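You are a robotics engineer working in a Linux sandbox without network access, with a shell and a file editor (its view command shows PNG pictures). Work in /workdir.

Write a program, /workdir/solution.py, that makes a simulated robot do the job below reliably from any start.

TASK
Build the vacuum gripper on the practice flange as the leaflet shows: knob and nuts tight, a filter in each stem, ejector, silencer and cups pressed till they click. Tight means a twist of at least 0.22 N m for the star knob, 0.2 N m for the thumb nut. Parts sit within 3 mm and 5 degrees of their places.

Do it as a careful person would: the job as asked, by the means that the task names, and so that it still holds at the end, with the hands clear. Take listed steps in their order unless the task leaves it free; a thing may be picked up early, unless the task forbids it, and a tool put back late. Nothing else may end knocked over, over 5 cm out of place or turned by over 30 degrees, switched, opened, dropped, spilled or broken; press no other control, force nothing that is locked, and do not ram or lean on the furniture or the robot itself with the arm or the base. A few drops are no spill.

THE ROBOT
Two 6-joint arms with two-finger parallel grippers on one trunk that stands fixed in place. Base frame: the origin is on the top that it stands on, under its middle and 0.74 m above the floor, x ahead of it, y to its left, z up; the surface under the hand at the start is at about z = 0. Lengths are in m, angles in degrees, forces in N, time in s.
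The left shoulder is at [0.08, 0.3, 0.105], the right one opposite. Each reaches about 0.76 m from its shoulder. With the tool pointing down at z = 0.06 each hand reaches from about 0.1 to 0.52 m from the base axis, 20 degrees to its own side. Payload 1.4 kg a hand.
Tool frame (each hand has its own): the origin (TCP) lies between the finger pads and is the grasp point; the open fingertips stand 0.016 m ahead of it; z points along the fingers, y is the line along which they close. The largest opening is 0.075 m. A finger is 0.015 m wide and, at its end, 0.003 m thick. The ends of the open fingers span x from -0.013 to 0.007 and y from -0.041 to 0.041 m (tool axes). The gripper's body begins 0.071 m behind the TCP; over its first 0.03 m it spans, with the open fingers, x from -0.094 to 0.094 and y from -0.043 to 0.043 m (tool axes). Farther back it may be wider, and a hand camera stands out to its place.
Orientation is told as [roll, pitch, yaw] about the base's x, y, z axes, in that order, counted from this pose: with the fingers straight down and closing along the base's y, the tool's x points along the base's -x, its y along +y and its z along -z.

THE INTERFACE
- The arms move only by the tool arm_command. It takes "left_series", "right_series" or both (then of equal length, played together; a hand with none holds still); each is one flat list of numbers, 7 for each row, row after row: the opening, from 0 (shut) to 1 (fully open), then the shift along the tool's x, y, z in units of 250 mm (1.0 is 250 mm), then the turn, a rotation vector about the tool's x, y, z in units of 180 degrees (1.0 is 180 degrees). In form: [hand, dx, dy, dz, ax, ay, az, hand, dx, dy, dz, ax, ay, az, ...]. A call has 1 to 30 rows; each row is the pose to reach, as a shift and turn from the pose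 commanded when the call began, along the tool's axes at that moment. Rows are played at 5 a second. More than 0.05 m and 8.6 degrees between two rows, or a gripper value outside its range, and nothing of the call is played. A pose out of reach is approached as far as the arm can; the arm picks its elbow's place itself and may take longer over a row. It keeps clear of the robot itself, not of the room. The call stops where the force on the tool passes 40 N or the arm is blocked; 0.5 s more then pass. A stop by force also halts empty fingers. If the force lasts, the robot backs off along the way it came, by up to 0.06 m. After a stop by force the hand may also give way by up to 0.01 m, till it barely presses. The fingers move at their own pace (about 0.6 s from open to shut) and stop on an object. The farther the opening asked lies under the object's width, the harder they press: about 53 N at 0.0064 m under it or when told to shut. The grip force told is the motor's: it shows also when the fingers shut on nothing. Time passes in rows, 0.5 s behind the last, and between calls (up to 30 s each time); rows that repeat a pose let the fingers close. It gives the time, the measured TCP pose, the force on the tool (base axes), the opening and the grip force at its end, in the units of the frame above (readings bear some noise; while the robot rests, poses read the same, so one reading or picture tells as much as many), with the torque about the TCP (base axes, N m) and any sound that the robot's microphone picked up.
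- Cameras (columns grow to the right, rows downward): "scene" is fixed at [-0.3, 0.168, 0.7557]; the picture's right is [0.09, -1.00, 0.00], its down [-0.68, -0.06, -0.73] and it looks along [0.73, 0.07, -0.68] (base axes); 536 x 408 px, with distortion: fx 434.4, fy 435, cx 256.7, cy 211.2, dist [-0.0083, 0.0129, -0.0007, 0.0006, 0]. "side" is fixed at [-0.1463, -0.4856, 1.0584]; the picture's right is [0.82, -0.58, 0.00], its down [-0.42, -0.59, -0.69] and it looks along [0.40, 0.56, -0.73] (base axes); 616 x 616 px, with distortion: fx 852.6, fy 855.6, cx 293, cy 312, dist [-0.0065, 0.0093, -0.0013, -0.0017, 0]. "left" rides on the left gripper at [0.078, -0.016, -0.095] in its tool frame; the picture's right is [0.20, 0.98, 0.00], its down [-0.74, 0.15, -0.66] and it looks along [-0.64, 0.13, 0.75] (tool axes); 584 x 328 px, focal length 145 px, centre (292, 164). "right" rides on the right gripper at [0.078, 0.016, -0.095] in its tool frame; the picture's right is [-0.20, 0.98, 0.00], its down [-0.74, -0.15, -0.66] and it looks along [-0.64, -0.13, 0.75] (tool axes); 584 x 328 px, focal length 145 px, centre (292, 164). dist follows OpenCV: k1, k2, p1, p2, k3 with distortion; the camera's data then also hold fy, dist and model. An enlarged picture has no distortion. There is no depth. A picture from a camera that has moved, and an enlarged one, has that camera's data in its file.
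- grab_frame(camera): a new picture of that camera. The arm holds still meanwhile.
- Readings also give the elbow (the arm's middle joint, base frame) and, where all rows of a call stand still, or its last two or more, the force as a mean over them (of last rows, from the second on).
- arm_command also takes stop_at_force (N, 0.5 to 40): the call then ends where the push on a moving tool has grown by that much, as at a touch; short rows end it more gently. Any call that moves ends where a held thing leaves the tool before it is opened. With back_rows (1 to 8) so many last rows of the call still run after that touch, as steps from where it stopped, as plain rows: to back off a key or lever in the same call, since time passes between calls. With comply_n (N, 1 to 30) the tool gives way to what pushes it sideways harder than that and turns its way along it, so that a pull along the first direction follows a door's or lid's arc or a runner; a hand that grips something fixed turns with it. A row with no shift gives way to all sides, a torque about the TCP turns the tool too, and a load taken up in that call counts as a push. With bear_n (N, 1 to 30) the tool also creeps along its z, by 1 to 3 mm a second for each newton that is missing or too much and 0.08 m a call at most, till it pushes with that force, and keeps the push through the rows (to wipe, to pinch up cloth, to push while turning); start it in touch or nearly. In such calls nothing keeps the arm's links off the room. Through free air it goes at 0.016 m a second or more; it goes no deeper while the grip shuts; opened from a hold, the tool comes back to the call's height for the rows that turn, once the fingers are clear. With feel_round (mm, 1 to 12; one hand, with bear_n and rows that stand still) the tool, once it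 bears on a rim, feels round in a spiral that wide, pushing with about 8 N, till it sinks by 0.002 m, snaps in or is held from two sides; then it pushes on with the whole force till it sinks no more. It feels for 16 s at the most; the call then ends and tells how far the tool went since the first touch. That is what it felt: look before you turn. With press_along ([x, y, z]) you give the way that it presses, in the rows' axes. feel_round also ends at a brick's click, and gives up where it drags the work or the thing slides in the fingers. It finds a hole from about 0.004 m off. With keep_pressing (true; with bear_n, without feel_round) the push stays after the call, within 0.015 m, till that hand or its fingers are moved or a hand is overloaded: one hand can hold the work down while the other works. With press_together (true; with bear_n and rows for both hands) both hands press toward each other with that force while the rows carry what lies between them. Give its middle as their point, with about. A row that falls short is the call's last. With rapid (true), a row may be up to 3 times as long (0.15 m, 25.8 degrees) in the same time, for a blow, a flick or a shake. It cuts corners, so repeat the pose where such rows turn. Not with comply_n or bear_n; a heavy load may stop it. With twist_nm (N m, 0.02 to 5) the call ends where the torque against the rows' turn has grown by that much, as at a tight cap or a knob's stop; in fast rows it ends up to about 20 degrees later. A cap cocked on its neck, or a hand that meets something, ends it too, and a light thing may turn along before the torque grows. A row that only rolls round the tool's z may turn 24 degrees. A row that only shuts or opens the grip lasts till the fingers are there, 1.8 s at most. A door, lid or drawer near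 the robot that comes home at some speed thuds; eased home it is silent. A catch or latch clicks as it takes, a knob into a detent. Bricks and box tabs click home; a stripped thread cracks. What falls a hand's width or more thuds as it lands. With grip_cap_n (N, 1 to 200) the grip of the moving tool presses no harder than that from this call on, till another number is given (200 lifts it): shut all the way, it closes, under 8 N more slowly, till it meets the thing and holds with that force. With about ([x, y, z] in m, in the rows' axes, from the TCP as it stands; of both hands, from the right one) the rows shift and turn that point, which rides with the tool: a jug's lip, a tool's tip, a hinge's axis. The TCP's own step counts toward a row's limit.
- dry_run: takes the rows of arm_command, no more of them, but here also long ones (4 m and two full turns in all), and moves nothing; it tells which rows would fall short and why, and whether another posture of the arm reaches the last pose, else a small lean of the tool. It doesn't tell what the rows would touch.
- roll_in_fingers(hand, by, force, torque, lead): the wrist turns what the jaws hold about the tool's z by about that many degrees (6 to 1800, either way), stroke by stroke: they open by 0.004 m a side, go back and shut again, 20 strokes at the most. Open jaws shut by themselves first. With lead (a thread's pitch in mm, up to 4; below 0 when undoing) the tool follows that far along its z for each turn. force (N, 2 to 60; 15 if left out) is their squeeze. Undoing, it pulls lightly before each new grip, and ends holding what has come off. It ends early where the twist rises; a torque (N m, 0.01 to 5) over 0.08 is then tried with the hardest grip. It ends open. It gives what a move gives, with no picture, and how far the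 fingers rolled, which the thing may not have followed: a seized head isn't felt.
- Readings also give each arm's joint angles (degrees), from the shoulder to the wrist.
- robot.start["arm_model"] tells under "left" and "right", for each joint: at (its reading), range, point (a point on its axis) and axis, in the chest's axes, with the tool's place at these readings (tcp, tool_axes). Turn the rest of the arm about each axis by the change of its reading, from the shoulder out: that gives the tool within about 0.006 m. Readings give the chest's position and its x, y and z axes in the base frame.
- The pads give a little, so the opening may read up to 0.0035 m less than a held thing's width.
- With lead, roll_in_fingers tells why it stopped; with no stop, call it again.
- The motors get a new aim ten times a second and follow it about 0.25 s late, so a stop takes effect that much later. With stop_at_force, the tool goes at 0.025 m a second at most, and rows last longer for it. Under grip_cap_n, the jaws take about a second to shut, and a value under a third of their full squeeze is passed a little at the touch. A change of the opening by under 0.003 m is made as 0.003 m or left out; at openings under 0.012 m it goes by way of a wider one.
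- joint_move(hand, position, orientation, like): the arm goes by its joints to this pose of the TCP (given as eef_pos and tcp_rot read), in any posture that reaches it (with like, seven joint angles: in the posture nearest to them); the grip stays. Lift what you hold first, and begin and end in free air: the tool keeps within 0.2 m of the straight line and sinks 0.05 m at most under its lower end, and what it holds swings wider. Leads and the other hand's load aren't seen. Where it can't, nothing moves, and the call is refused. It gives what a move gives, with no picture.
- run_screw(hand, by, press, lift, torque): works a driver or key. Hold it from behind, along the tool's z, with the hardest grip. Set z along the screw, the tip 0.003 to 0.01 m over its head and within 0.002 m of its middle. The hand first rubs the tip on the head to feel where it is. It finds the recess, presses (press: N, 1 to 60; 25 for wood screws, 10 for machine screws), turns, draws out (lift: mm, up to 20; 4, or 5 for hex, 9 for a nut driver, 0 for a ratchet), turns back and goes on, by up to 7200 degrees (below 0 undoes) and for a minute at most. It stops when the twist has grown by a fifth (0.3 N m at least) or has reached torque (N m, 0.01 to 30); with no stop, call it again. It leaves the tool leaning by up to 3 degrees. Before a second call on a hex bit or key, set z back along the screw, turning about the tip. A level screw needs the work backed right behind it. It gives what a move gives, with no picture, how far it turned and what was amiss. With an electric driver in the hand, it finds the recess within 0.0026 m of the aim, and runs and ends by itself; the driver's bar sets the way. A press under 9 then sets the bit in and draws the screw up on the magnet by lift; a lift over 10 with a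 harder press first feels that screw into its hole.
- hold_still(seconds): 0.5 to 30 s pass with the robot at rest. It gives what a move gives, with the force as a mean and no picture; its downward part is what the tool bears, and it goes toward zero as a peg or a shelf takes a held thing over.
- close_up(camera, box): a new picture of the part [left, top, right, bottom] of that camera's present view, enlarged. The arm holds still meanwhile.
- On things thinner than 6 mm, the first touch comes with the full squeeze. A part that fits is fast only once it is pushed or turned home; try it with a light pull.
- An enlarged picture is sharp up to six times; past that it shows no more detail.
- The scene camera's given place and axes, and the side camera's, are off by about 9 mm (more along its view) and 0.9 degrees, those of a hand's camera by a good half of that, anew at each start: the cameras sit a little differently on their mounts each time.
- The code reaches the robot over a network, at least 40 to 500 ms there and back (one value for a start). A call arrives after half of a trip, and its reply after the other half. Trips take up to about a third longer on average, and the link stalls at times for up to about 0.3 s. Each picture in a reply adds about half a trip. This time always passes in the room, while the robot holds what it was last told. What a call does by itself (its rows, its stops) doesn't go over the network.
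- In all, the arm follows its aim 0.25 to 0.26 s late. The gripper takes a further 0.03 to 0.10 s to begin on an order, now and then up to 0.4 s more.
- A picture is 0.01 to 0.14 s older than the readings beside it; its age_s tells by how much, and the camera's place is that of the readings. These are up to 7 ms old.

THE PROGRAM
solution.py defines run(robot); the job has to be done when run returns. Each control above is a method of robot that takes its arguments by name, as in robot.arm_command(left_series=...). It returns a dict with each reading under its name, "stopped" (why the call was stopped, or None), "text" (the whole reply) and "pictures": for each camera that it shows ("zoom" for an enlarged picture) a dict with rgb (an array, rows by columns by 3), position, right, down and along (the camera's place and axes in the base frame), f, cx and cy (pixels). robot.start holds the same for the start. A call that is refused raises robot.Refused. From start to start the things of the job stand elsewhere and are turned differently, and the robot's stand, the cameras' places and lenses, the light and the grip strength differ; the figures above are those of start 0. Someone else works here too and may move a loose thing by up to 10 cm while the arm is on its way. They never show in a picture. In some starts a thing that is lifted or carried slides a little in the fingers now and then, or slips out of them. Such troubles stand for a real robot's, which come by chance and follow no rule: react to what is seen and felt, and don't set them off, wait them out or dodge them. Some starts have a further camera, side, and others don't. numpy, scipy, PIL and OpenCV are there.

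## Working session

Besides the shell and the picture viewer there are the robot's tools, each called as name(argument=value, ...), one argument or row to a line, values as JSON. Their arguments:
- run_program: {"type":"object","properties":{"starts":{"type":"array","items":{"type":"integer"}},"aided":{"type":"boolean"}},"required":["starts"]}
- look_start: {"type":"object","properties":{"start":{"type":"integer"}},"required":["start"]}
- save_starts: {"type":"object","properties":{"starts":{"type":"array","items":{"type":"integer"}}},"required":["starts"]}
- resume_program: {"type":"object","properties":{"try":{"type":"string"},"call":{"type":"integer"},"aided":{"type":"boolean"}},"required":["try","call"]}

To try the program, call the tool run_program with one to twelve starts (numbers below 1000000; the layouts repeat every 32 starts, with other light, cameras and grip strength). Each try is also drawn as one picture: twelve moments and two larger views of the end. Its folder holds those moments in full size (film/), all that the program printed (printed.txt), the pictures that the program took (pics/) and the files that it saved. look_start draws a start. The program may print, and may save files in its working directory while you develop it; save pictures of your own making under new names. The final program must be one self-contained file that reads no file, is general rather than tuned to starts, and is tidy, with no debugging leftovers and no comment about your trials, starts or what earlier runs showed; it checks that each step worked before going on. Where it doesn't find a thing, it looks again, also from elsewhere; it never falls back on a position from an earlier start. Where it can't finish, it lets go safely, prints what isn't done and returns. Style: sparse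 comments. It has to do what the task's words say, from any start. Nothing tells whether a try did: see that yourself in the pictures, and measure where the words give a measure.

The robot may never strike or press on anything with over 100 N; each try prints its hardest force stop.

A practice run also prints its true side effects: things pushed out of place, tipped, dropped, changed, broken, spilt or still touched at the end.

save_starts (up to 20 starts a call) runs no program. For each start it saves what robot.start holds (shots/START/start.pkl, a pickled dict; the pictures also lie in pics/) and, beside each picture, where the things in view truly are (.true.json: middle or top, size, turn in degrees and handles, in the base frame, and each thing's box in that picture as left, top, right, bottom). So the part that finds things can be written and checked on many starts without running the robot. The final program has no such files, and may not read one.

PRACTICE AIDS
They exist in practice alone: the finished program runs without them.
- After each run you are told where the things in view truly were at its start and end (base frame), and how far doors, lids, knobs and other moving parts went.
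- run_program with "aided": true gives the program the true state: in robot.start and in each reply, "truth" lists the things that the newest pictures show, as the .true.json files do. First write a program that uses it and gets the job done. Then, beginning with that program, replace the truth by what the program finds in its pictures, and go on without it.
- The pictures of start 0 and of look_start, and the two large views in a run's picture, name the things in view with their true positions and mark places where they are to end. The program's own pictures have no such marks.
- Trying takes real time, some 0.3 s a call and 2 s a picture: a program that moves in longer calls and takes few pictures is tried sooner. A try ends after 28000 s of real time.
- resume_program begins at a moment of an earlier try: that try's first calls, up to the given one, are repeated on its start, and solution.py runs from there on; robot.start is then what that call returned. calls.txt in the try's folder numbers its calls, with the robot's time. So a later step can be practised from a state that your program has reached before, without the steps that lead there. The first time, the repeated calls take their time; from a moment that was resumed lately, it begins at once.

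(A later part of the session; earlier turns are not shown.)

```bash
cd /workdir; cat src/skills.py src/plan.py
```

```text
# ---------------------------------------------------------------- handling one part

STATIONS = [(0, -0.03), (0.2, 0.03), (-0.25, -0.05), (0.16, -0.15), (-0.27, 0.12), (0.36, -0.08), (0, -0.2), (0.4, 0.08),
            (-0.42, 0), (0.36, -0.25), (-0.25, -0.2), (0, 0.12)]
PECKS = np.array([(0, 0), (0, 0), (1.3, 0), (-1.3, 0), (0, 1.3), (0, -1.3), (2.4, 0), (-2.4, 0)]) * MM
PRESSES = (19, 21.5, 24, 26.5, 29, 31)
SEEN, UNSEEN = 0.45, 0.3


def in_hand(along, swing):
    """Spread of a held part: it may sit off along the pads (mm) and swing between them (degrees)."""
    return np.diag([along * MM, 0.3 * MM, along * MM, *np.radians([0.5, swing, 0.5])])


class Worker:
    """One arm that finds, takes and fits parts."""

    def __init__(self, cell, arm):
        self.cell, self.arm = cell, arm
        self.fitted, self.pockets, self.home, self.leaflet_fit = cell.all('flange'), list(POCKETS), None, 0.33

    def bodies(self, but=None):
        return [t.body() for t in self.cell.things if t is not but and t is not self.arm.held]

    def loose(self, kind=None):
        return [t for t in self.cell.things if kind in (None, t.kind) and t not in self.fitted and t is not self.arm.held]

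    def go(self, T, width=None):
        if width is not None:
            self.arm.grip = width / OPENING
        self.arm.play(Room(self.arm, self.bodies()).route(self.arm.joints(T)))

    def look(self, part, margin=0.025, camera=None, play=None):
        """The part's support in a close-up, or None if too little of it shows."""
        if play is None:
            play = in_hand(3, 5) if part is self.arm.held else spread(5, 0.3, 0.2, 4 * (part.kind in OBLONG))
        at, radius = apply(part.T, part.shape.top * UP / 2), part.shape.radius if camera else min(part.shape.radius, 0.05)
        suspect = part.parent if part.parent in self.loose('tray') else part
        if suspect is not part:
            play = spread(4, 0, 0, 2)
        return self.cell.look(camera or self.arm.camera, at, radius + margin, suspect=suspect, play=play).get(part)

    def overlook(self, p, height=0.14):
        """Takes the hand's camera to where it sees a point."""
        arm, room = self.arm, Room(self.arm, self.bodies())
        ahead = rz(arm.bearing(p))[:, 0]
        for back, tilt in itertools.product((0.02, 0.06, -0.04, 0.1, 0.15, 0.2, 0.25, 0.3), np.radians([5, 20, 35, -10])):
            T = pose(p * [1, 1, 0] - back * ahead + height * UP, tool_axes(arm.bearing(p), tilt))
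            if room.strain(T, OPENING, limit=0.2) < 0.2:
                return self.go(T, OPENING)
        raise Trouble('a place cannot be overlooked')

    def lacking(self):
        return [kind for kind, (count, *_) in STOCK.items() if len(self.cell.all(kind)) < count]

    def restock(self):
        for tray in self.cell.all('tray'):
            for kind, at in self.pockets:
                if all(np.linalg.norm(t.local[:3, 3] - np.array(at) * MM) > 0.01 for t in self.cell.things if t.parent is tray):
                    self.cell.add(kind, pose(np.array(at) * MM), tray, spread(0.4, 0.2, 0.2))

    def scan(self, camera):
        """Looks over a camera's whole view, drops what has gone and takes in what is new."""
        cell = self.cell
        view = cell.snap(camera)
        seen = cell.match(view)
        if self.leaflet_fit < 0.6:
            fit, T = find_leaflet(view, self.fitted[0])
            note('leaflet', camera.name, '%.2f' % fit, T is not None and show(T))
            if fit > self.leaflet_fit:
                self.leaflet_fit, cell.leaflets = fit, [T]
        for thing in self.loose():
            if thing.parent is None and seen.get(thing, 1) < UNSEEN and view.free(view.project(thing.p)):
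                support = self.look(thing, camera=camera)
                if support is not None and support < UNSEEN:
                    note('gone', thing.kind, show(thing.T))
                    cell.forget(thing)
        for kind in self.lacking():
            view.T = camera.T
            for T in candidates(cell, view, kind, STOCK[kind][0] + 2):
                if kind in self.lacking() and confirm(cell, camera, kind, T):
                    note('found', kind, camera.name, show(cell.things[-1].T))
                    self.restock()

    def search(self, near=None):
        """Looks for what is lacking, from one place after another."""
        flange = self.cell.all('flange')[0]
        for p in [near] * (near is not None) + [apply(flange.T, [x, y, 0]) for x, y in STATIONS]:
            if not self.lacking():
                return
            try:
                self.overlook(p)
            except Trouble as trouble:
                note('no view', trouble)
                continue
            for camera in [self.arm.camera] + self.cell.fixed:
                if self.lacking() or len(self.cell.leaflets) > 1:
                    self.scan(camera)

    def lose(self, part):
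        place, tray = part.p, part.parent if part.parent in self.loose('tray') else None
        self.cell.forget(part)
        if tray and (self.look(tray, camera=self.arm.camera) or 0) < SEEN:
            self.cell.forget(tray)
        self.search(place)
        raise Trouble(f'the {part.kind} was not where it had been')

    def take(self, part, hold):
        """Comes down on a part and shuts the fingers on it."""
        arm, sizes, before = self.arm, PARTS[part.kind], part.p
        self.go(raised(part.T @ hold, HOVER), sizes.opening)
        support = self.look(part, 0.055)
        if (support or 0) < UNSEEN and (self.look(part) or 0) < UNSEEN and part not in self.fitted:
            self.lose(part)
        if np.linalg.norm(part.p - before) > 0.012:
            raise Trouble(f'the {part.kind} has shifted')
        arm.line(raised(part.T @ hold, 0.027))
        arm.settle(raised(part.T @ hold, 0.025), 0.003, 1)
        self.look(part)
        arm.line(part.T @ hold)
        arm.settle(part.T @ hold, 0.0015)
        note('take', part.kind, gap(arm.T, part.T @ hold)[:3] * 1e3, arm.force)
        arm.set_width(0, grip_cap_n=15 if part.kind == 'cup' else 200)
        if not 0.75 * sizes.width < arm.width < sizes.width + 0.006:
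            raise Trouble(f'the fingers missed the {part.kind}')
        self.home = Seat(part.kind, part.local, part.parent, sizes.entry if part.parent else 0.0)
        self.home.grip = Grip(0, hold, 0, 0)
        local = inv(arm.T) @ part.T
        square = rot(np.cross(local[:3, :3] @ hold[:3, 1], [0, 1, 0]))
        self.cell.belief.attach(part, arm.tool, pose(local[:3, 3] * [1, 0, 1], square @ local[:3, :3]), in_hand(1.2, 1.5))
        arm.held = part
        note('took', part.kind, arm.width, show(part.local))

    def lift(self, part):
        arm = self.arm
        arm.line(raised(arm.T, 0.015), 0.005)
        arm.rise(HOVER - 0.015)
        if self.home.parent in self.loose('tray'):
            self.pockets = [p for p in self.pockets if np.linalg.norm(np.array(p[1]) * MM - self.home.local[:3, 3]) > 0.01]
            self.cell.belief.loosen(self.home.parent, spread(0.3, 0, 0, 0.1))
        self.look(part)
        note('lifted', show(part.local), arm.force)

    def insert(self, part, seat):
        """Lowers the held part into its seat, lined up by eye; where it meets a rim, it tries again a little aside."""
        arm, entry = self.arm, seat.entry
        rest = PARTS[part.kind].rest if seat.final else 0.0

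        def over(height, aside=(0, 0)):
            T = seat.T @ pose(R=rz(seat.grip.turn)) @ inv(part.local)
            return pose(rz(math.atan2(T[1, 1], T[0, 1]) - math.pi / 2) @ [*aside, height]) @ T

        def depth():
            note('  at', show(inv(seat.T) @ part.T), arm.force)
            return part.p[2] - seat.p[2]

        self.go(over(entry + APPROACH))
        self.look(part, 0.06)
        for attempt, aside in enumerate(PECKS):
            if entry:
                arm.line(over(entry + 0.008))
                arm.settle(over(entry + 0.006), 0.001, 1)
                self.look(part)
                for camera in self.cell.fixed if attempt == 1 or part.kind in OBLONG else ():
                    self.look(part, camera=camera)
                arm.settle(over(entry + 0.005, aside), 0.0007)
                depth()
                arm.line(over(entry - 0.010, aside), 0.0025)
                if depth() > entry - 0.004:
                    continue
            arm.line(over(rest - 0.005, aside), 0.003)
            if depth() < rest + 0.0025 or not entry:
                return arm.line(raised(arm.T, -0.002))
        arm.line(over(entry + 0.02))
        raise Trouble(f'the {part.kind} does not go in')

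    def leave(self, seat):
        """From here on the held part counts as standing in the seat."""
        part, self.arm.held = self.arm.held, None
        oblong = part.kind in OBLONG
        if seat.parent:
            local = seat.local @ pose(R=rz(seat.grip.turn))
            height = np.clip(part.p[2] - seat.p[2], 0, PARTS[part.kind].rest if seat.final else 0)
            self.cell.belief.attach(part, seat.parent, raised(local, height), spread(0.4, 2, 1, 1.2 * oblong))
        else:
            self.cell.belief.attach(part, None, pose([*part.p[:2], seat.p[2]], rz(yaw_of(part.T))), spread(3, 0.3, 0.2, 2 * oblong))

    def let_go(self, kind):
        self.arm.set_width(PARTS[kind].opening)
        self.arm.rise(0.035)

    def screw(self, seat):
        """Runs the gripped part down its thread, stroke by stroke, and tightens it."""
        arm, part, grip = self.arm, seat.part, seat.grip
        (pitch, tight), opening = THREADS[part.kind], PARTS[part.kind].opening
        hold = inv(part.local)
        self.leave(seat)

        def at(angle, push=0.0):
            return arm.joints(raised(seat.T @ pose(R=rz(grip.turn - angle)) @ hold, part.local[2, 3] - seat.local[2, 3] - push))

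        def arc(a, b, push=0.0):
            return [at(angle, push) for angle in (*np.linspace(a, b, 2 + int(abs(b - a) / 0.13))[1:], b)]

        def turned():
            y = (seat.T @ pose(R=rz(grip.turn)) @ hold)[:3, 1]
            return (math.atan2(y[1], y[0]) - math.atan2(arm.T[1, 1], arm.T[0, 1]) + 1) % (2 * math.pi) - 1

        snug = False
        for stroke in range(round(9 * 2 * math.pi / grip.stroke) + 4):
            angle, twists = 0.0, []
            if not snug:
                snug = arm.play(arc(0, grip.stroke, 0.001), twist_nm=0.25) or arm.twist(seat.p) > 0.25
                angle = turned()
            while snug and angle < grip.stroke - (0.07 if twists else min(1.0, grip.stroke / 2)):
                angle += 0.07
                arm.play([at(angle)] * 2)
                twists.append(arm.twist(seat.p))
                if np.mean(([0] + twists)[-2:]) > tight or len(twists) >= 10 and np.mean(twists[-6:]) > 0.73 * tight:
                    note('tight', np.array(twists))
                    return arm.play([at(turned())])
                snug = len(twists) < 6 or np.mean(twists[-4:]) > 0.12
            note('stroke', stroke, '%.0f' % math.degrees(angle), snug, '%.2f' % arm.twist(seat.p), np.array(twists), arm.force, arm.width, show(part.local))
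            part.local[2, 3] = max(seat.local[2, 3], part.local[2, 3] - pitch * angle / (2 * math.pi))
            self.cell.belief.loosen(part, spread(0, 0.3))
            if twists:
                arm.play([at(turned())])
            arm.set_width(opening)
            hold = grip.hold
            arm.play(arc(angle, 0)[1::2] + [at(0)] * 2, rapid=True)
            if stroke % 5 < 2:
                self.look(part, play=spread(0.3, 3, 1))
                arm.play([at(0)] * 2)
            arm.set_width(0)
            if arm.width < 0.75 * PARTS[part.kind].width:
                raise Trouble(f'the fingers missed the {part.kind}')
        raise Trouble(f'the {part.kind} does not get tight')

    def press(self, seat):
        """Presses the gripped part home; if it slides in the fingers instead, their tips press on its top."""
        arm, part, cell = self.arm, seat.part, self.cell
        self.leave(seat)
        cell.heard.clear()
        arm.set_width(0, grip_cap_n=200)
        arm.press(seat.p, PRESSES)
        if not cell.clicked():
            self.let_go(part.kind)
            self.look(part, play=spread(0.5, 3, 2))
            hold = seat.grip.hold
            tips = pose(part.p + (part.shape.top - PARTS[part.kind].floor) * UP, rz(yaw_of(part.T))) @ hold
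            arm.set_width(0.026 if part.kind == 'cup' else 0.004)
            arm.settle(raised(tips, 0.006), 0.001)
            arm.line(raised(tips, -0.006 if part.kind == 'cup' else -0.002), 0.002)
            arm.press(seat.p, PRESSES)
            arm.rise(0.012)
        if not cell.clicked():
            raise Trouble(f'the {part.kind} does not click')

    def drag(self, keeper, way):
        """Hooks a keeper that lies too far to be gripped and draws it nearer."""
        arm = self.arm

        def hook(height):
            return hook_pose(arm, hook_point(arm, keeper) + height * UP, *way.angles)

        self.go(nudged(hook(0.05), np.r_[-0.03 * rz(arm.bearing(keeper.p))[:, 0], 0, 0, 0]), 0.03)
        if (self.look(keeper, 0.07) or 0) < UNSEEN and (self.look(keeper, 0.03) or 0) < UNSEEN:
            self.lose(keeper)
        way = plan_drag(arm, keeper, self.bodies(keeper))
        if not way:
            raise Trouble('the keeper cannot be hooked')
        arm.set_width(0)
        arm.line(hook(0.024))
        arm.settle(hook(0.022), 0.001, 1)
        self.look(keeper, 0.04)
        arm.settle(hook(0.018), 0.001)
        arm.line(hook(0), 0.004)
        dip, shift = 0.0, (hook_point(arm, keeper) - way.tips[0]) * [1, 1, 0]
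        for tip in way.tips[1:]:
            arm.line(nudged(eased(arm, way.tips[0], tip, *way.angles), np.r_[shift - dip * UP, 0, 0, 0]), 0.007)
            dip = np.clip(dip + 0.6 * (apply(arm.T, HOOK)[2] - tip[2]), 0, 0.006)
            note('  drawn', tip * 1e3, apply(arm.T, HOOK) * 1e3, arm.force)
        arm.line(nudged(arm.T, np.r_[-0.012 * arm.T[:3, 2] + 0.004 * UP, 0, 0, 0]), 0.004)
        arm.rise(0.04)
        self.cell.forget(keeper)
        self.search(way.end[:3, 3])


# ---------------------------------------------------------------- planning

# Per kind, in mm: the fingertips' height over the part's origin, its width in the grip, the opening to come at it with,
# and the heights over its seat at which it meets what takes it and at which it comes to rest.
Part = collections.namedtuple('Part', 'floor width opening entry rest')
PARTS = {kind: Part(*np.array(sizes) * MM) for kind, sizes in {
    'frame': (5, 48, 68, 30, 0), 'knob': (6, 34, 48, 14, 7), 'stem': (19, 21, 36, 10, 0), 'keeper': (1.5, 33, 50, 36, 0),
    'nut': (7, 25, 37, 12, 5), 'silencer': (15, 17, 33, 10, 0), 'ejector': (15, 21, 36, 10, 0), 'filter': (18, 10.5, 26, 12, 0),
    'cup': (13, 38, 58, 20, 0)}.items()}
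THREADS = {'knob': (1.25 * MM, 0.55), 'nut': (1.0 * MM, 0.45)}  # pitch, and the twist to read (N m), friction included
SNAPS = ('silencer', 'ejector', 'cup')
HEADINGS = {'frame': (0.0, math.pi), 'keeper': (math.pi / 2, -math.pi / 2)}
TILTS = np.radians([16, 10, 22, 28, 3, 33, 37, 41, 45, -6, -14])
HOVER, APPROACH = 0.045, 0.028
HOOK = np.array([0.002, 0, 0.012])

# The tool's pose in the part's frame, the part's turn in its seat, and how far the hand can turn it on from there.
Grip = collections.namedtuple('Grip', 'cost hold turn stroke')
NO_GRIP = Grip(math.inf, None, 0, 0)
Drag = collections.namedtuple('Drag', 'tips end angles')


class Seat(Node):
    """A place for a part, on a thing or on the table."""

    def __init__(self, kind, local, parent=None, entry=0.0, final=False):
        super().__init__(local, parent)
        self.kind, self.entry, self.final = kind, entry, final
        self.part, self.grip, self.done = None, None, False


def stance(kind, heading, tilt):
    R = tool_axes(heading, tilt)
    p = -0.012 * R[:, 2]
    p[2] = PARTS[kind].floor + 0.013 * math.cos(tilt) + 0.007 * abs(math.sin(tilt))
    return pose(p, R)


def best_heading(room, kind, T, tilt, rises, limit, headings):
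    """The cost and heading of the handiest stance at a part's pose."""
    bearing, best = room.arm.bearing(T[:3, 3]) - yaw_of(T), (math.inf, 0.0)
    for cost, heading in sorted((0.12 * abs(wrap(h - bearing)), h) for h in headings or bearing + np.radians(np.arange(-105, 106, 15))):
        if cost >= best[0]:
            break
        strain = room.strain(T @ stance(kind, heading, tilt), PARTS[kind].opening, rises, min(limit, best[0] - cost))
        if strain < limit:
            best = min(best, (cost + strain, heading))
    return best


def best_stroke(room, kind, T, tilt, rises, limit):
    """The cost, first heading and length of the longest clockwise stroke at a seat."""
    bearing, step = room.arm.bearing(T[:3, 3]) - yaw_of(T), math.radians(10)
    first, best = None, (math.inf, 0.0, 0.0)
    for heading in bearing + step * np.arange(10, -11, -1):
        if room.strain(T @ stance(kind, heading, tilt), PARTS[kind].opening, rises if first is None else rises[:1], limit) >= limit:
            first = None
        elif first is None:
            first = heading
        elif first - heading > 4.5 * step:
            best = min(best, (1.5 / (first - heading), first, first - heading))
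    return best


def taking_cost(arm, kind, T, bodies, limit, tilts=TILTS):
    room = Room(arm, bodies + [Body(kind, T)])
    return min(best_heading(room, kind, T, tilt, (0, HOVER), limit, HEADINGS.get(kind))[0] + abs(tilt) for tilt in tilts)


def plan(arm, source, seat, before, after, limit):
    """The best grip to take a part from a pose, among the bodies before, to a seat, among the bodies after."""
    kind, best = seat.kind, NO_GRIP
    part, goal = Body(kind, source), Body(kind, seat.T)
    lift = np.vstack([apply(raised(source, rise), part.shape.points) for rise in (0.02, 0.035, 0.05, 0.07)])
    if Room(arm, before).clearance(lift).min() < 0.003:
        return best
    here, there = Room(arm, before + [part]), Room(arm, after + [goal])
    rises = (0, seat.entry, seat.entry + APPROACH)
    for tilt in TILTS:
        for headings in [[h] for h in HEADINGS[kind]] if kind == 'frame' else [HEADINGS.get(kind)]:
            cost = 0.5 * abs(tilt - TILTS[0])
            if cost < best.cost:
                taking, heading = best_heading(here, kind, source, tilt, (0, HOVER / 2, HOVER), limit, headings)
                cost += taking
            if cost >= best.cost:
                continue
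            if seat.final and kind in THREADS:
                giving, last, stroke = best_stroke(there, kind, seat.T, tilt, rises, limit)
            else:
                giving, last, stroke = *best_heading(there, kind, seat.T, tilt, rises, limit, headings), 0
            if cost + giving < best.cost:
                best = Grip(cost + giving, stance(kind, heading, tilt), last - heading, stroke)
    return best


def free_spots(arm, part, bodies):
    """Poses on the bench with room around them for a part, the handiest first."""
    flange, room, shape = arm.cell.all('flange')[0], Room(arm, bodies), part.shape
    rim = shape.points[::1 + len(shape.points) // 40] * [1, 1, 0]
    turns, spots = np.radians([0, 25, -25] if part.kind in OBLONG else [0]), []
    for x, y, turn in itertools.product(np.arange(-0.39, 0.4, 0.03), np.arange(-0.3, 0.13, 0.03), turns):
        p = apply(flange.T, [x, y, 0]) * [1, 1, 0] - shape.bottom * UP
        if 0.22 < arm.away(p) < 0.44:
            T = pose(p, rz(min((arm.bearing(p) + turn - h for h in HEADINGS.get(part.kind, [0])), key=lambda a: abs(wrap(a - yaw_of(part.T))))))
            room_left = room.clearance(np.vstack([apply(T, rim + z * UP) for z in (0.01, 0.045)])).min()
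            if room_left > 0.02 and apply(inv(flange.T) @ T, rim)[:, 1].min() > -0.33:
                spots.append((0.5 * np.linalg.norm(p - part.p) + 0.1 * abs(turn) - 5 * min(room_left, 0.06), len(spots), T))
    return [T for *_, T in sorted(spots)]


def hook_pose(arm, tip, slew, tilt, roll):
    R = tool_axes(arm.bearing(tip) + slew, tilt) @ rz(roll)
    return pose(tip - R @ HOOK, R)


def hook_point(arm, keeper):
    """Where shut fingertips catch a keeper: low in its nearer hole."""
    hole = min((apply(keeper.T, [0, s * STEM_AT[1] * MM, 0]) for s in (-1, 1)), key=arm.away)
    return hole + 0.004 * rz(arm.bearing(hole))[:, 0] - 0.001 * UP


def drag_path(arm, keeper, veer, bend):
    """Places of the fingertips, which sink to the table, veer aside for some steps and then head for the arm's foot,
    and poses of the keeper, which trails them."""
    tips, poses = [hook_point(arm, keeper)], [pose(keeper.p * [1, 1, 0])]
    for step in range(16):
        tip = (tips[-1] - 0.02 * rz(arm.bearing(tips[-1]) + veer * (step < bend))[:, 0]) * [1, 1, 0]
        x, y, _ = trail = unit(poses[-1][:3, 3] - tip)
        poses.append(pose(tip + 0.06 * trail, rz(math.atan2(x, -y))))
        tips.append(tip + max(0.0005, tips[-1][2] - 0.007) * UP)
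    return tips, poses


def eased(arm, start, tip, slew, tilt, roll):
    """The hand straightens up as it comes nearer."""
    return hook_pose(arm, tip, slew, max(0.4, tilt - 2.8 * (arm.away(start) - arm.away(tip))), roll)


def hook_angles(room, start):
    """Slews, tilts and rolls at which the hand can hook a point, the handiest first."""
    found = []
    for slew, roll in itertools.product(np.radians([0, -12, 12, -24, 24]), np.radians([-60, 60, -40, 40, -78, 78])):
        strains = [(room.strain(hook_pose(room.arm, start, slew, tilt, roll), 0, (0, 0.024), 1), tilt) for tilt in np.radians(np.arange(28, 67, 1.5))]
        cost, tilt = min((2 * strain + tilt if strain < 1 else math.inf, tilt) for strain, tilt in strains)
        if cost < math.inf:
            found.append((cost + 0.5 * abs(slew) + 0.3 * abs(abs(roll) - 1.05), slew, tilt, roll))
    return [angles for _, *angles in sorted(found)]


def plan_drag(arm, keeper, bodies):
    """The path and the hand's angles by which a far keeper can be drawn to where the hand can take it."""
    start, room = hook_point(arm, keeper), Room(arm, bodies)
    outward, ways = unit((start - keeper.p) * [1, 1, 0]), []
    for veer, bend in [(0, 0)] + list(itertools.product(np.radians([-12, 12, -24, 24, -36, 36, -48, 48, -60]), (4, 9))):
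        tips, poses = drag_path(arm, keeper, veer, bend)
        if (tips[1] - start) @ outward < 0.002:
            continue
        swept = np.array([apply(T, [[0, y, 0.005] for y in (-0.055, 0, 0.06)]) for T in poses])
        margins = np.minimum.accumulate(room.clearance(swept[4:].reshape(-1, 3)).reshape(-1, 3).min(1))
        for n in range(6, len(tips), 2):
            if margins[n - 4] > 0.027:
                taking = taking_cost(arm, 'keeper', poses[n], bodies, 0.6, np.radians([16, 28, 33, 37, 41]))
                ways.append((taking + 0.3 * abs(veer) + 0.03 * n - 10 * min(margins[n - 4], 0.05), len(ways), tips[:n + 1], poses[n]))
    choices = hook_angles(room, start)
    for limit, (cost, _, tips, end), angles in itertools.product((0.6, 0.9), sorted(ways), choices):
        if cost < math.inf and all(room.strain(eased(arm, start, tip, *angles), 0) < limit for tip in tips[:1:-2]):
            return Drag(tips, end, angles)
    return None
```

```bash
cd /workdir; cat src/arm.py src/room.py
```

```text
# ---------------------------------------------------------------- the arms and the cameras

OPENING = 0.075
SHAKE = np.radians([0.8, 0.8, -1.0, 1.0, 0.5, 0.5])
FRICTION = np.radians([0.2, 0.35, 0.35, 0.35, 0.2, 0.2])
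STIFFNESS = np.array([80, 80, 80, 10, 10, 10.0])
FADE = [1.1, -1.0, 0.9, -0.8, 0.7, -0.6, 0.5, -0.35, 0.2, 0, 0]
LEAFLET = pose([0, 0, 0.139], rx(math.radians(60)))
WALL = pose([0, 0.51, 0])


def shares(hand, a, b, pace):
    """Shares of the way between two joint vectors that keep each row within the robot's limits."""
    n = 8 if np.abs(a - b).max() > 0.1 else 1
    probes = [forward(hand, a + (b - a) * k / n) for k in range(n + 1)]
    steps = np.array([gap(A, B) for A, B in zip(probes, probes[1:])])
    rows = max(np.linalg.norm(steps[:, :3], axis=1).max() / 0.04, np.linalg.norm(steps[:, 3:], axis=1).max() / 0.135)
    n = max(1, math.ceil(n * rows / pace))
    return np.arange(1, n + 1) / n


class Arm:
    def __init__(self, cell, hand):
        self.cell, self.hand, self.grip, self.held = cell, hand, 1.0, None
        belief, start = cell.belief, cell.robot.start
        self.tool = Tool(hand, *self.reading(start))
        belief.add(self.tool, self.tool.first_spread())
        self.camera = belief.add(Camera(hand, start['pictures'][hand], self.tool), spread(3.5, 3.5, 0.5, 0.5))
        self.fingers = [belief.add(Thing(kind, np.eye(4), self.tool), spread(0.1)) for kind in ('finger+', 'finger-')]
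        self.take(start)
        self.bias = np.zeros(6)
        self.resume()

    def reading(self, reply):
        h = self.hand
        read, told = pose(reply[h + '_eef_pos'], rpy_to_R(reply[h + '_tcp_rot'])), joints_of(h, reply[h + '_joint angles'])
        q = inverse(h, read)
        return read, q if q is not None and np.abs(q - told).max() < 0.01 else told

    def take(self, reply):
        h = self.hand
        self.cell.belief.moved(self.tool, *self.reading(reply))
        self.width = reply[h + '_gripper_width']
        self.force, self.torque = np.array(reply[h + '_wrist_force']), np.array(reply[h + '_wrist_torque'])
        for finger, sign in zip(self.fingers, (1, -1)):
            finger.local[1, 3] = sign * self.width / 2

    def resume(self):
        """The robot has taken its measured pose for the commanded one."""
        self.command, self.aim = self.tool.read, self.tool.q - self.bias

    @property
    def T(self):
        return self.tool.T

    def bearing(self, p):
        return math.atan2(p[1] - foot(self.hand)[1], p[0] - foot(self.hand)[0])

    def away(self, p):
        return math.hypot(*(p - foot(self.hand))[:2])

    def balls(self):
        return np.vstack([*link_balls(self.hand, self.tool.q), placed(self.T, body_balls(self.hand))])

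    def twist(self, p):
        """Torque on the tool about the upright through a point."""
        return float((self.torque + np.cross(self.tool.p - p, self.force))[2])

    def joints(self, T):
        q = self.tool.joints_for(T)
        if q is None or (q < LOW).any() or (q > HIGH).any():
            raise Trouble('a pose lies out of reach')
        return q

    def play(self, path, width=None, **options):
        """Commands a row for each joint vector, more where they lie far apart. True if a twist ended it."""
        if width is not None:
            self.grip = min(1.0, width / OPENING)
        rows, pace = [], 2 if options.get('rapid') else 1
        for q in path:
            rows += [self.aim + (q - self.aim) * s for s in shares(self.hand, self.aim + self.bias, q + self.bias, pace)]
            self.aim = q
        for k in range(0, len(rows), 30):
            back, series = inv(self.command), []
            for q in rows[k:k + 30]:
                self.command = forward(self.hand, q + self.bias)
                D = back @ self.command
                series += [self.grip, *(D[:3, 3] / 0.25), *(rotvec(D[:3, :3]) / math.pi)]
            reply = self.cell.call('arm_command', **{self.hand + '_series': [round(float(v), 6) for v in series]}, **options)
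            stopped = reply['stopped'] or reply.get(self.hand + ' hand out of reach, approached as far as the arm can')
            if stopped:
                self.resume()
                if 'twist_nm' in options and 'torque' in stopped:
                    return True
                raise Trouble(f'the arm stopped ({stopped})')
        if self.held and self.width < 0.6 * PARTS[self.held.kind].width:
            raise Trouble(f'the {self.held.kind} left the fingers')
        return False

    def straight(self, T, step):
        start = self.tool.model(self.aim)
        d = gap(start, T)
        n = max(1, math.ceil(max(np.linalg.norm(d[:3]) / step, np.linalg.norm(d[3:]) / 0.1)))
        return [self.joints(between(start, T, k / n)) for k in range(1, n + 1)]

    def line(self, T, step=0.012):
        """A straight move, each joint led by as much as its friction holds it back."""
        path = self.straight(T, step)
        lead = FRICTION * np.tanh((path[-1] - self.tool.q) / FRICTION)
        self.play([q + lead for q in path + path[-1:]])

    def off(self, T):
        return np.linalg.norm(gap(self.T, T)[:3] * [1, 1, 0.4])

    def settle(self, T, within, tries=2):
        """Goes to a near pose with a fading shake, which leaves the joints in the middle of their friction."""
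        for _ in range(tries):
            if self.off(T) < within:
                return
            *path, q = self.straight(T, 0.012)
            self.play(path + [q + a * SHAKE for a in FADE])
            miss = 0.7 * np.clip(q - self.tool.q, -0.03, 0.03)
            self.bias, self.aim = self.bias + miss, self.aim - miss

    def set_width(self, width, **options):
        self.play([self.aim], width, **options)

    def rise(self, height):
        """Goes up, drawing back as far as its reach demands."""
        back = rz(self.bearing(self.tool.p))[:, 0]
        for drawn in np.arange(0, 0.1, 0.005):
            T = nudged(raised(self.T, height), np.r_[-drawn * back, 0, 0, 0])
            q = self.tool.joints_for(T)
            if q is not None and (q < HIGH).all() and (q > LOW).all():
                return self.line(T)
        self.play([self.aim - [0, height / 0.35, 0, 0, 0, 0]])

    def press(self, at, forces):
        """Pushes down at a point with growing force, through the joints' springs, till a click; gives the force felt."""
        rest = self.tool.q - self.bias
        points, axes, _ = chain(self.hand, rest)
        give = -turns(axes, at - points)[2] / STIFFNESS
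        before = felt = 0
        for force in forces:
            self.play([rest + f * give for f in (*np.arange(before + 4, force, 4), force, force)])
            before, felt = force, max(felt, self.force[2])
            note('press', force, self.force, self.width, self.cell.heard)
            if self.cell.clicked():
                break
        self.play([rest + f * give for f in (0.6 * before, 0.3 * before, 0)])
        return felt


class Cell:
    """The robot, and what it believes about itself and the things around it."""

    def __init__(self, robot):
        self.robot, self.belief, self.things, self.heard = robot, Belief(), [], []
        self.leaflets = [pose([x, 0.26, 0]) for x in (-0.06, 0.09)]
        pictures = robot.start['pictures']
        self.arms = [Arm(self, hand) for hand in SIDE]
        self.fixed = [self.belief.add(Camera(name, pictures[name]), spread(6, 6, 0.6, 0.6)) for name in ('side', 'scene') if name in pictures]

    def call(self, name, **arguments):
        reply = getattr(self.robot, name)(**arguments)
        if 'left_eef_pos' in reply:
            for arm in self.arms:
                arm.take(reply)
        if reply.get('heard'):
            self.heard.append(str(reply['heard']))
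        return reply

    def clicked(self):
        return any('snap' in sound or 'click' in sound for sound in self.heard)

    def add(self, kind, local, parent, doubt):
        self.things.append(self.belief.add(Thing(kind, local, parent), doubt))
        return self.things[-1]

    def forget(self, thing):
        for rider in [t for t in self.things if t.parent is thing]:
            self.forget(rider)
        self.things.remove(thing)
        self.belief.remove(thing)

    def all(self, kind):
        return [t for t in self.things if t.kind == kind]

    def furniture(self):
        """The arms' plinths, the wall behind the flange, and the leaflet wherever it may stand."""
        bodies = [Body('plinth', pose(foot(hand) * [1, 1, 0])) for hand in SIDE]
        for flange in self.all('flange'):
            bodies += [Body('wall', flange.T @ WALL)] + [Body('leaflet', flange.T @ T @ LEAFLET) for T in self.leaflets]
        return bodies

    def hands(self, but=()):
        return [b for arm in self.arms for b in [f.body() for f in arm.fingers if f not in but] + [Body('palm', arm.T)]]

    def view(self, camera, picture):
        view = View(picture, camera.lens.white)
        if camera.parent:
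            self.belief.moved(camera.parent, view.T @ inv(camera.mount), camera.parent.q)
        view.camera, view.T = camera, camera.T
        spheres = [MAST] + [link_balls(a.hand, a.tool.q)[0] if a.camera is camera else a.balls() for a in self.arms]
        view.blocked = view.outlines(rims(np.vstack(spheres), camera.p, 0.008))
        return view

    def snap(self, camera, at=None, radius=0.05):
        if at is None:
            return self.view(camera, self.call('grab_frame', camera=camera.name)['pictures'][camera.name])
        box = camera.box(at + radius * np.vstack([np.eye(3), -np.eye(3)]), 6)
        return self.view(camera, self.call('close_up', camera=camera.name, box=box)['pictures']['zoom'])

    def in_view(self, view, scale=0.0):
        """The things in the picture that show with at least so many pixels to the millimetre."""
        def shows(thing):
            C = apply(inv(view.T) @ thing.T, thing.shape.points)
            return ((C[:, 2] > 0.03) & view.free(view.pixels(C)) & (view.f[0] * MM > scale * np.linalg.norm(C, axis=1))).any()
        return [t for t in self.things if shows(t)]

    def fit(self, view, things, wide=True):
        others = [t.body() for t in self.in_view(view) if t not in things]
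        return self.belief.fit(view, things, others + self.hands(things), wide)

    def match(self, view, suspect=None, play=None, things=None):
        """Takes in what the view shows, and gives the support of each thing that should show; none has any in an unsound fit.
        A suspect thing may have shifted by the given play."""
        things = things or self.in_view(view, 0.3)
        if not things:
            return {}
        fit = self.fit(view, things)
        k = things.index(suspect) if suspect in things else None
        if k is not None and fit.count[k] >= 12 and fit.support[k] < 0.8:
            before = self.belief.P.copy()
            self.belief.loosen(suspect, play)
            other = self.fit(view, things)
            note('   loosened', suspect.kind, '%.2f -> %.2f' % (fit.support[k], other.support[k]))
            if other.sound() and other.support[k] > max(0.55, fit.support[k] + 0.15):
                fit = other
            else:
                self.belief.P = before
        draw(fit, things)
        if fit.sound():
            self.belief.accept(fit)
            view.T = view.camera.T
        return {t: s * fit.sound() for t, s, n in zip(things, fit.support, fit.count) if n >= 12}

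    def look(self, camera, at=None, radius=0.05, **options):
        return self.match(self.snap(camera, at, radius), **options)


# ---------------------------------------------------------------- room for the arm

def balls(a, b, radius, n):
    return np.linspace([*a, radius], [*b, radius], n)


def placed(T, local):
    return np.column_stack([apply(T, local[:, :3]), local[:, 3]])


def rims(spheres, eye, margin):
    """For each ball, points round its outline as seen from the eye."""
    sight = spheres[:, :3] - eye
    a = np.cross(sight, [0.1, 0.2, 1])
    b = np.cross(sight, a)
    turn = np.linspace(0, 2 * math.pi, 12, endpoint=False)[:, None, None]
    ring = np.cos(turn) * a / np.linalg.norm(a, axis=1)[:, None] + np.sin(turn) * b / np.linalg.norm(b, axis=1)[:, None]
    return np.moveaxis(spheres[:, :3] + ring * (spheres[:, 3:] + margin), 0, 1)


def finger_balls():
    z, x0, x1, y0, y1 = np.array(FINGER, float).T
    out = []
    for at in (11.5, 5, -2, -10, -18, -28, -38, -52):
        a, b, inner, outer = (np.interp(at, z, side) for side in (x0, x1, y0, y1))
        r = (outer - inner) / 2
        out.append(balls((a + r, inner + r, at), (b - r, inner + r, at), r, math.ceil((b - a) / (r + 5))))
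    return np.vstack(out) * MM


FINGER_BALLS = finger_balls()
PALM_BALLS = np.vstack([balls((x, -32, -76), (x, 32, -76), 18, 4) for x in (-6, -31, -57, -82)]
                       + [balls((-44, 0, -105), (-44, 0, -150), 34, 3), [(-85, 0, -102, 22)]]) * MM
MAST = np.vstack([balls((0, 0, 0.01), (0, 0, 0.06), 0.052, 3), balls((-0.01, 0, 0.11), (-0.16, 0, 0.54), 0.028, 16),
                  [(-0.15, 0, 0.6, 0.04), (-0.11, 0, 0.66, 0.11)]])
WRIST_MOTOR = np.array([-0.06, 0, 0.06])


def body_balls(hand):
    """The hand behind its fingers, and its camera, as balls (x, y, z, radius) in the tool frame."""
    camera = (78, -16 * SIDE[hand], -95)
    return np.vstack([PALM_BALLS, balls((-15, 0, -135), camera, 10, 7) * MM, np.array([*camera, 20]) * MM])


def link_balls(hand, q):
    """Balls for the column and upper arm, and for the forearm and wrist."""
    base, shoulder, elbow, wrist, cross, _ = chain(hand, q)[0]
    crook = elbow + rz(q[0]) @ ry(q[1] + q[2]) @ [-0.06, 0, 0]
    motor = wrist + rz(q[0]) @ ry(q[1:4].sum()) @ WRIST_MOTOR
    return (np.vstack([balls(base * [1, 1, 0.3], base, 0.048, 3), balls(shoulder, elbow, 0.038, 7)]),
            np.vstack([balls(elbow, crook, 0.052, 2), balls(crook, wrist, 0.036, 6), balls(wrist, cross, 0.044, 3), [[*motor, 0.05]]]))


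SAFE_LOW = np.maximum(LOW, np.radians([-180, -180, 32, -180, -180, -180]))
LIFTS = np.radians([6, 12, 20, 30])
TUCKED = np.radians([[5, 85, 80, 0], [-22, 75, 85, 0]])


class Room:
    """What an arm has to keep clear of, as boxes with rounded edges. A strain is 0 with room to spare and 1 at a touch."""

    def __init__(self, arm, bodies):
        self.arm = arm
        solids = [(b.T, s) for b in list(bodies) + arm.cell.furniture() for s in b.shape.solids]
        spheres = np.vstack([MAST] + [a.balls() for a in arm.cell.arms if a is not arm])
        self.centres = np.vstack([[apply(T, s.centre) for T, s in solids], spheres[:, :3]])
        self.axes = np.array([T[:3, :3] for T, _ in solids] + [np.eye(3)] * len(spheres))
        self.sizes = np.array([[*(s.half - s.corner), (s.z1 - s.z0) / 2, s.corner, 0] for _, s in solids]
                              + [[0, 0, 0, 0, r + 0.012] for r in spheres[:, 3]])
        self.body = body_balls(arm.hand)

    def gaps(self, spheres, among=slice(None)):
        """From each box (rows) to each ball (columns)."""
        sizes = self.sizes[among]
        d = np.abs((spheres[:, :3] - self.centres[among, None]) @ self.axes[among]) - sizes[:, None, :3]
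        x, y, z = d[..., 0], d[..., 1], d[..., 2]
        flat = np.hypot(np.maximum(x, 0), np.maximum(y, 0)) + np.minimum(np.maximum(x, y), 0) - sizes[:, 3:4]
        return np.hypot(np.maximum(flat, 0), np.maximum(z, 0)) + np.minimum(np.maximum(flat, z), 0) - sizes[:, 4:] - spheres[:, 3]

    def clearance(self, points):
        return self.gaps(np.column_stack([points, np.zeros(len(points))])).min(0)

    def crowding(self, q, T, width, margins, load=None):
        """The strain of the arm and what it carries, given the margins wanted for the fingers and for the rest."""
        finger = FINGER_BALLS + [0, width / 2, 0, 0]
        tips = np.vstack([finger, finger * [1, -1, 1, 1]] + ([] if load is None else [load]))
        hand = placed(T, np.vstack([tips, self.body]))
        margin = np.where(np.arange(len(hand)) < len(tips), *margins)
        upper, fore = link_balls(self.arm.hand, q)
        coarse = self.gaps(np.vstack([placed(T, np.array([[-0.02, 0, -0.05, 0.17]])), upper[5:], fore]))
        gaps = self.gaps(hand, coarse[:, 0] < 0).min(0, initial=1.0)
        level = hand[:, 2] - hand[:, 3]
        gaps = np.minimum(gaps, level if load is not None else np.where(margin < margins[1], 1.0, level))
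        own = np.linalg.norm(hand[:, None, :3] - upper[:, :3], axis=2) - hand[:, 3:] - upper[:, 3]
        return 1 - min(1.0, (gaps / margin).min(), coarse[:, 1:].min() / 0.035, (own.min() - 0.014) / 0.025)

    def strain(self, T, width, rises=(0.0,), limit=math.inf):
        """The strain of a working pose and of those above it, the joints' limits included."""
        worst = 0.0
        for rise in rises:
            U = raised(T, rise)
            q = self.arm.tool.joints_for(U)
            slack = -1.0 if q is None else min(3 * (q - SAFE_LOW)[2], (q - LOW).min() * 3, (HIGH - q).min() * 4) / 0.6
            if slack < 0:
                return math.inf
            worst = max(worst, 1 - slack, self.crowding(q, U, width, (0.008, 0.018)))
            if worst > limit:
                break
        return worst

    def route(self, goal):
        """Joint vectors that lead to the goal with room to spare: straight, or by way of raised ones."""
        arm = self.arm
        load = np.zeros((0, 4))
        if arm.held:
            points = apply(arm.held.local, arm.held.shape.points[::1 + len(arm.held.shape.points) // 80])
            load = np.column_stack([points, np.zeros(len(points))])
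        width = arm.width if arm.held else max(arm.width, arm.grip * OPENING)
        outs, ins = ([q] + [q - [0, a, 0, 0, 0, 0] for a in LIFTS] + [np.r_[q[0], tuck, q[5]] for tuck in TUCKED] for q in (arm.aim, goal))
        stations, known = outs + ins, {}
        tips = [forward(arm.hand, q) for q in stations]

        def length(a, b):
            d = gap(tips[a], tips[b])
            return max(np.linalg.norm(d[:3]) / 0.04, np.linalg.norm(d[3:]) / 0.135)

        def strains(a, b):
            if (a, b) not in known:
                n = math.ceil(1.6 * length(a, b)) + 1
                path = np.linspace(stations[a], stations[b], n + 1)[1:n + (b != len(outs))]
                known[a, b] = [self.crowding(q, arm.tool.model(q), width, (0.03, 0.035), load) for q in path]
            return known[a, b]

        def legs(i, j):
            stops = list(dict.fromkeys([0, i, len(outs) + j, len(outs)]))
            return list(zip(stops, stops[1:]))

        best = (math.inf, None, None)
        ways = [legs(i, j) for i in range(len(outs)) for j in range(len(ins))]
        for rows, way in sorted((sum(length(*leg) + 1 for leg in way), way) for way in ways):
            if rows > best[0]:
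                break
            met = np.array([0.0] + [s for leg in way for s in strains(*leg)])
            best = min(best, (rows + 40 * (met ** 4).sum() + 300 * (met > 0.9).sum(), met.max(), way))
        note('route', best[2], 'cost %.0f worst %.2f' % best[:2])
        if best[1] > max(1, self.crowding(arm.aim, arm.tool.model(arm.aim), width, (0.03, 0.035), load)):
            raise Trouble('there is no free way')
        return [stations[b] for _, b in best[2] for _ in range(2)]
```

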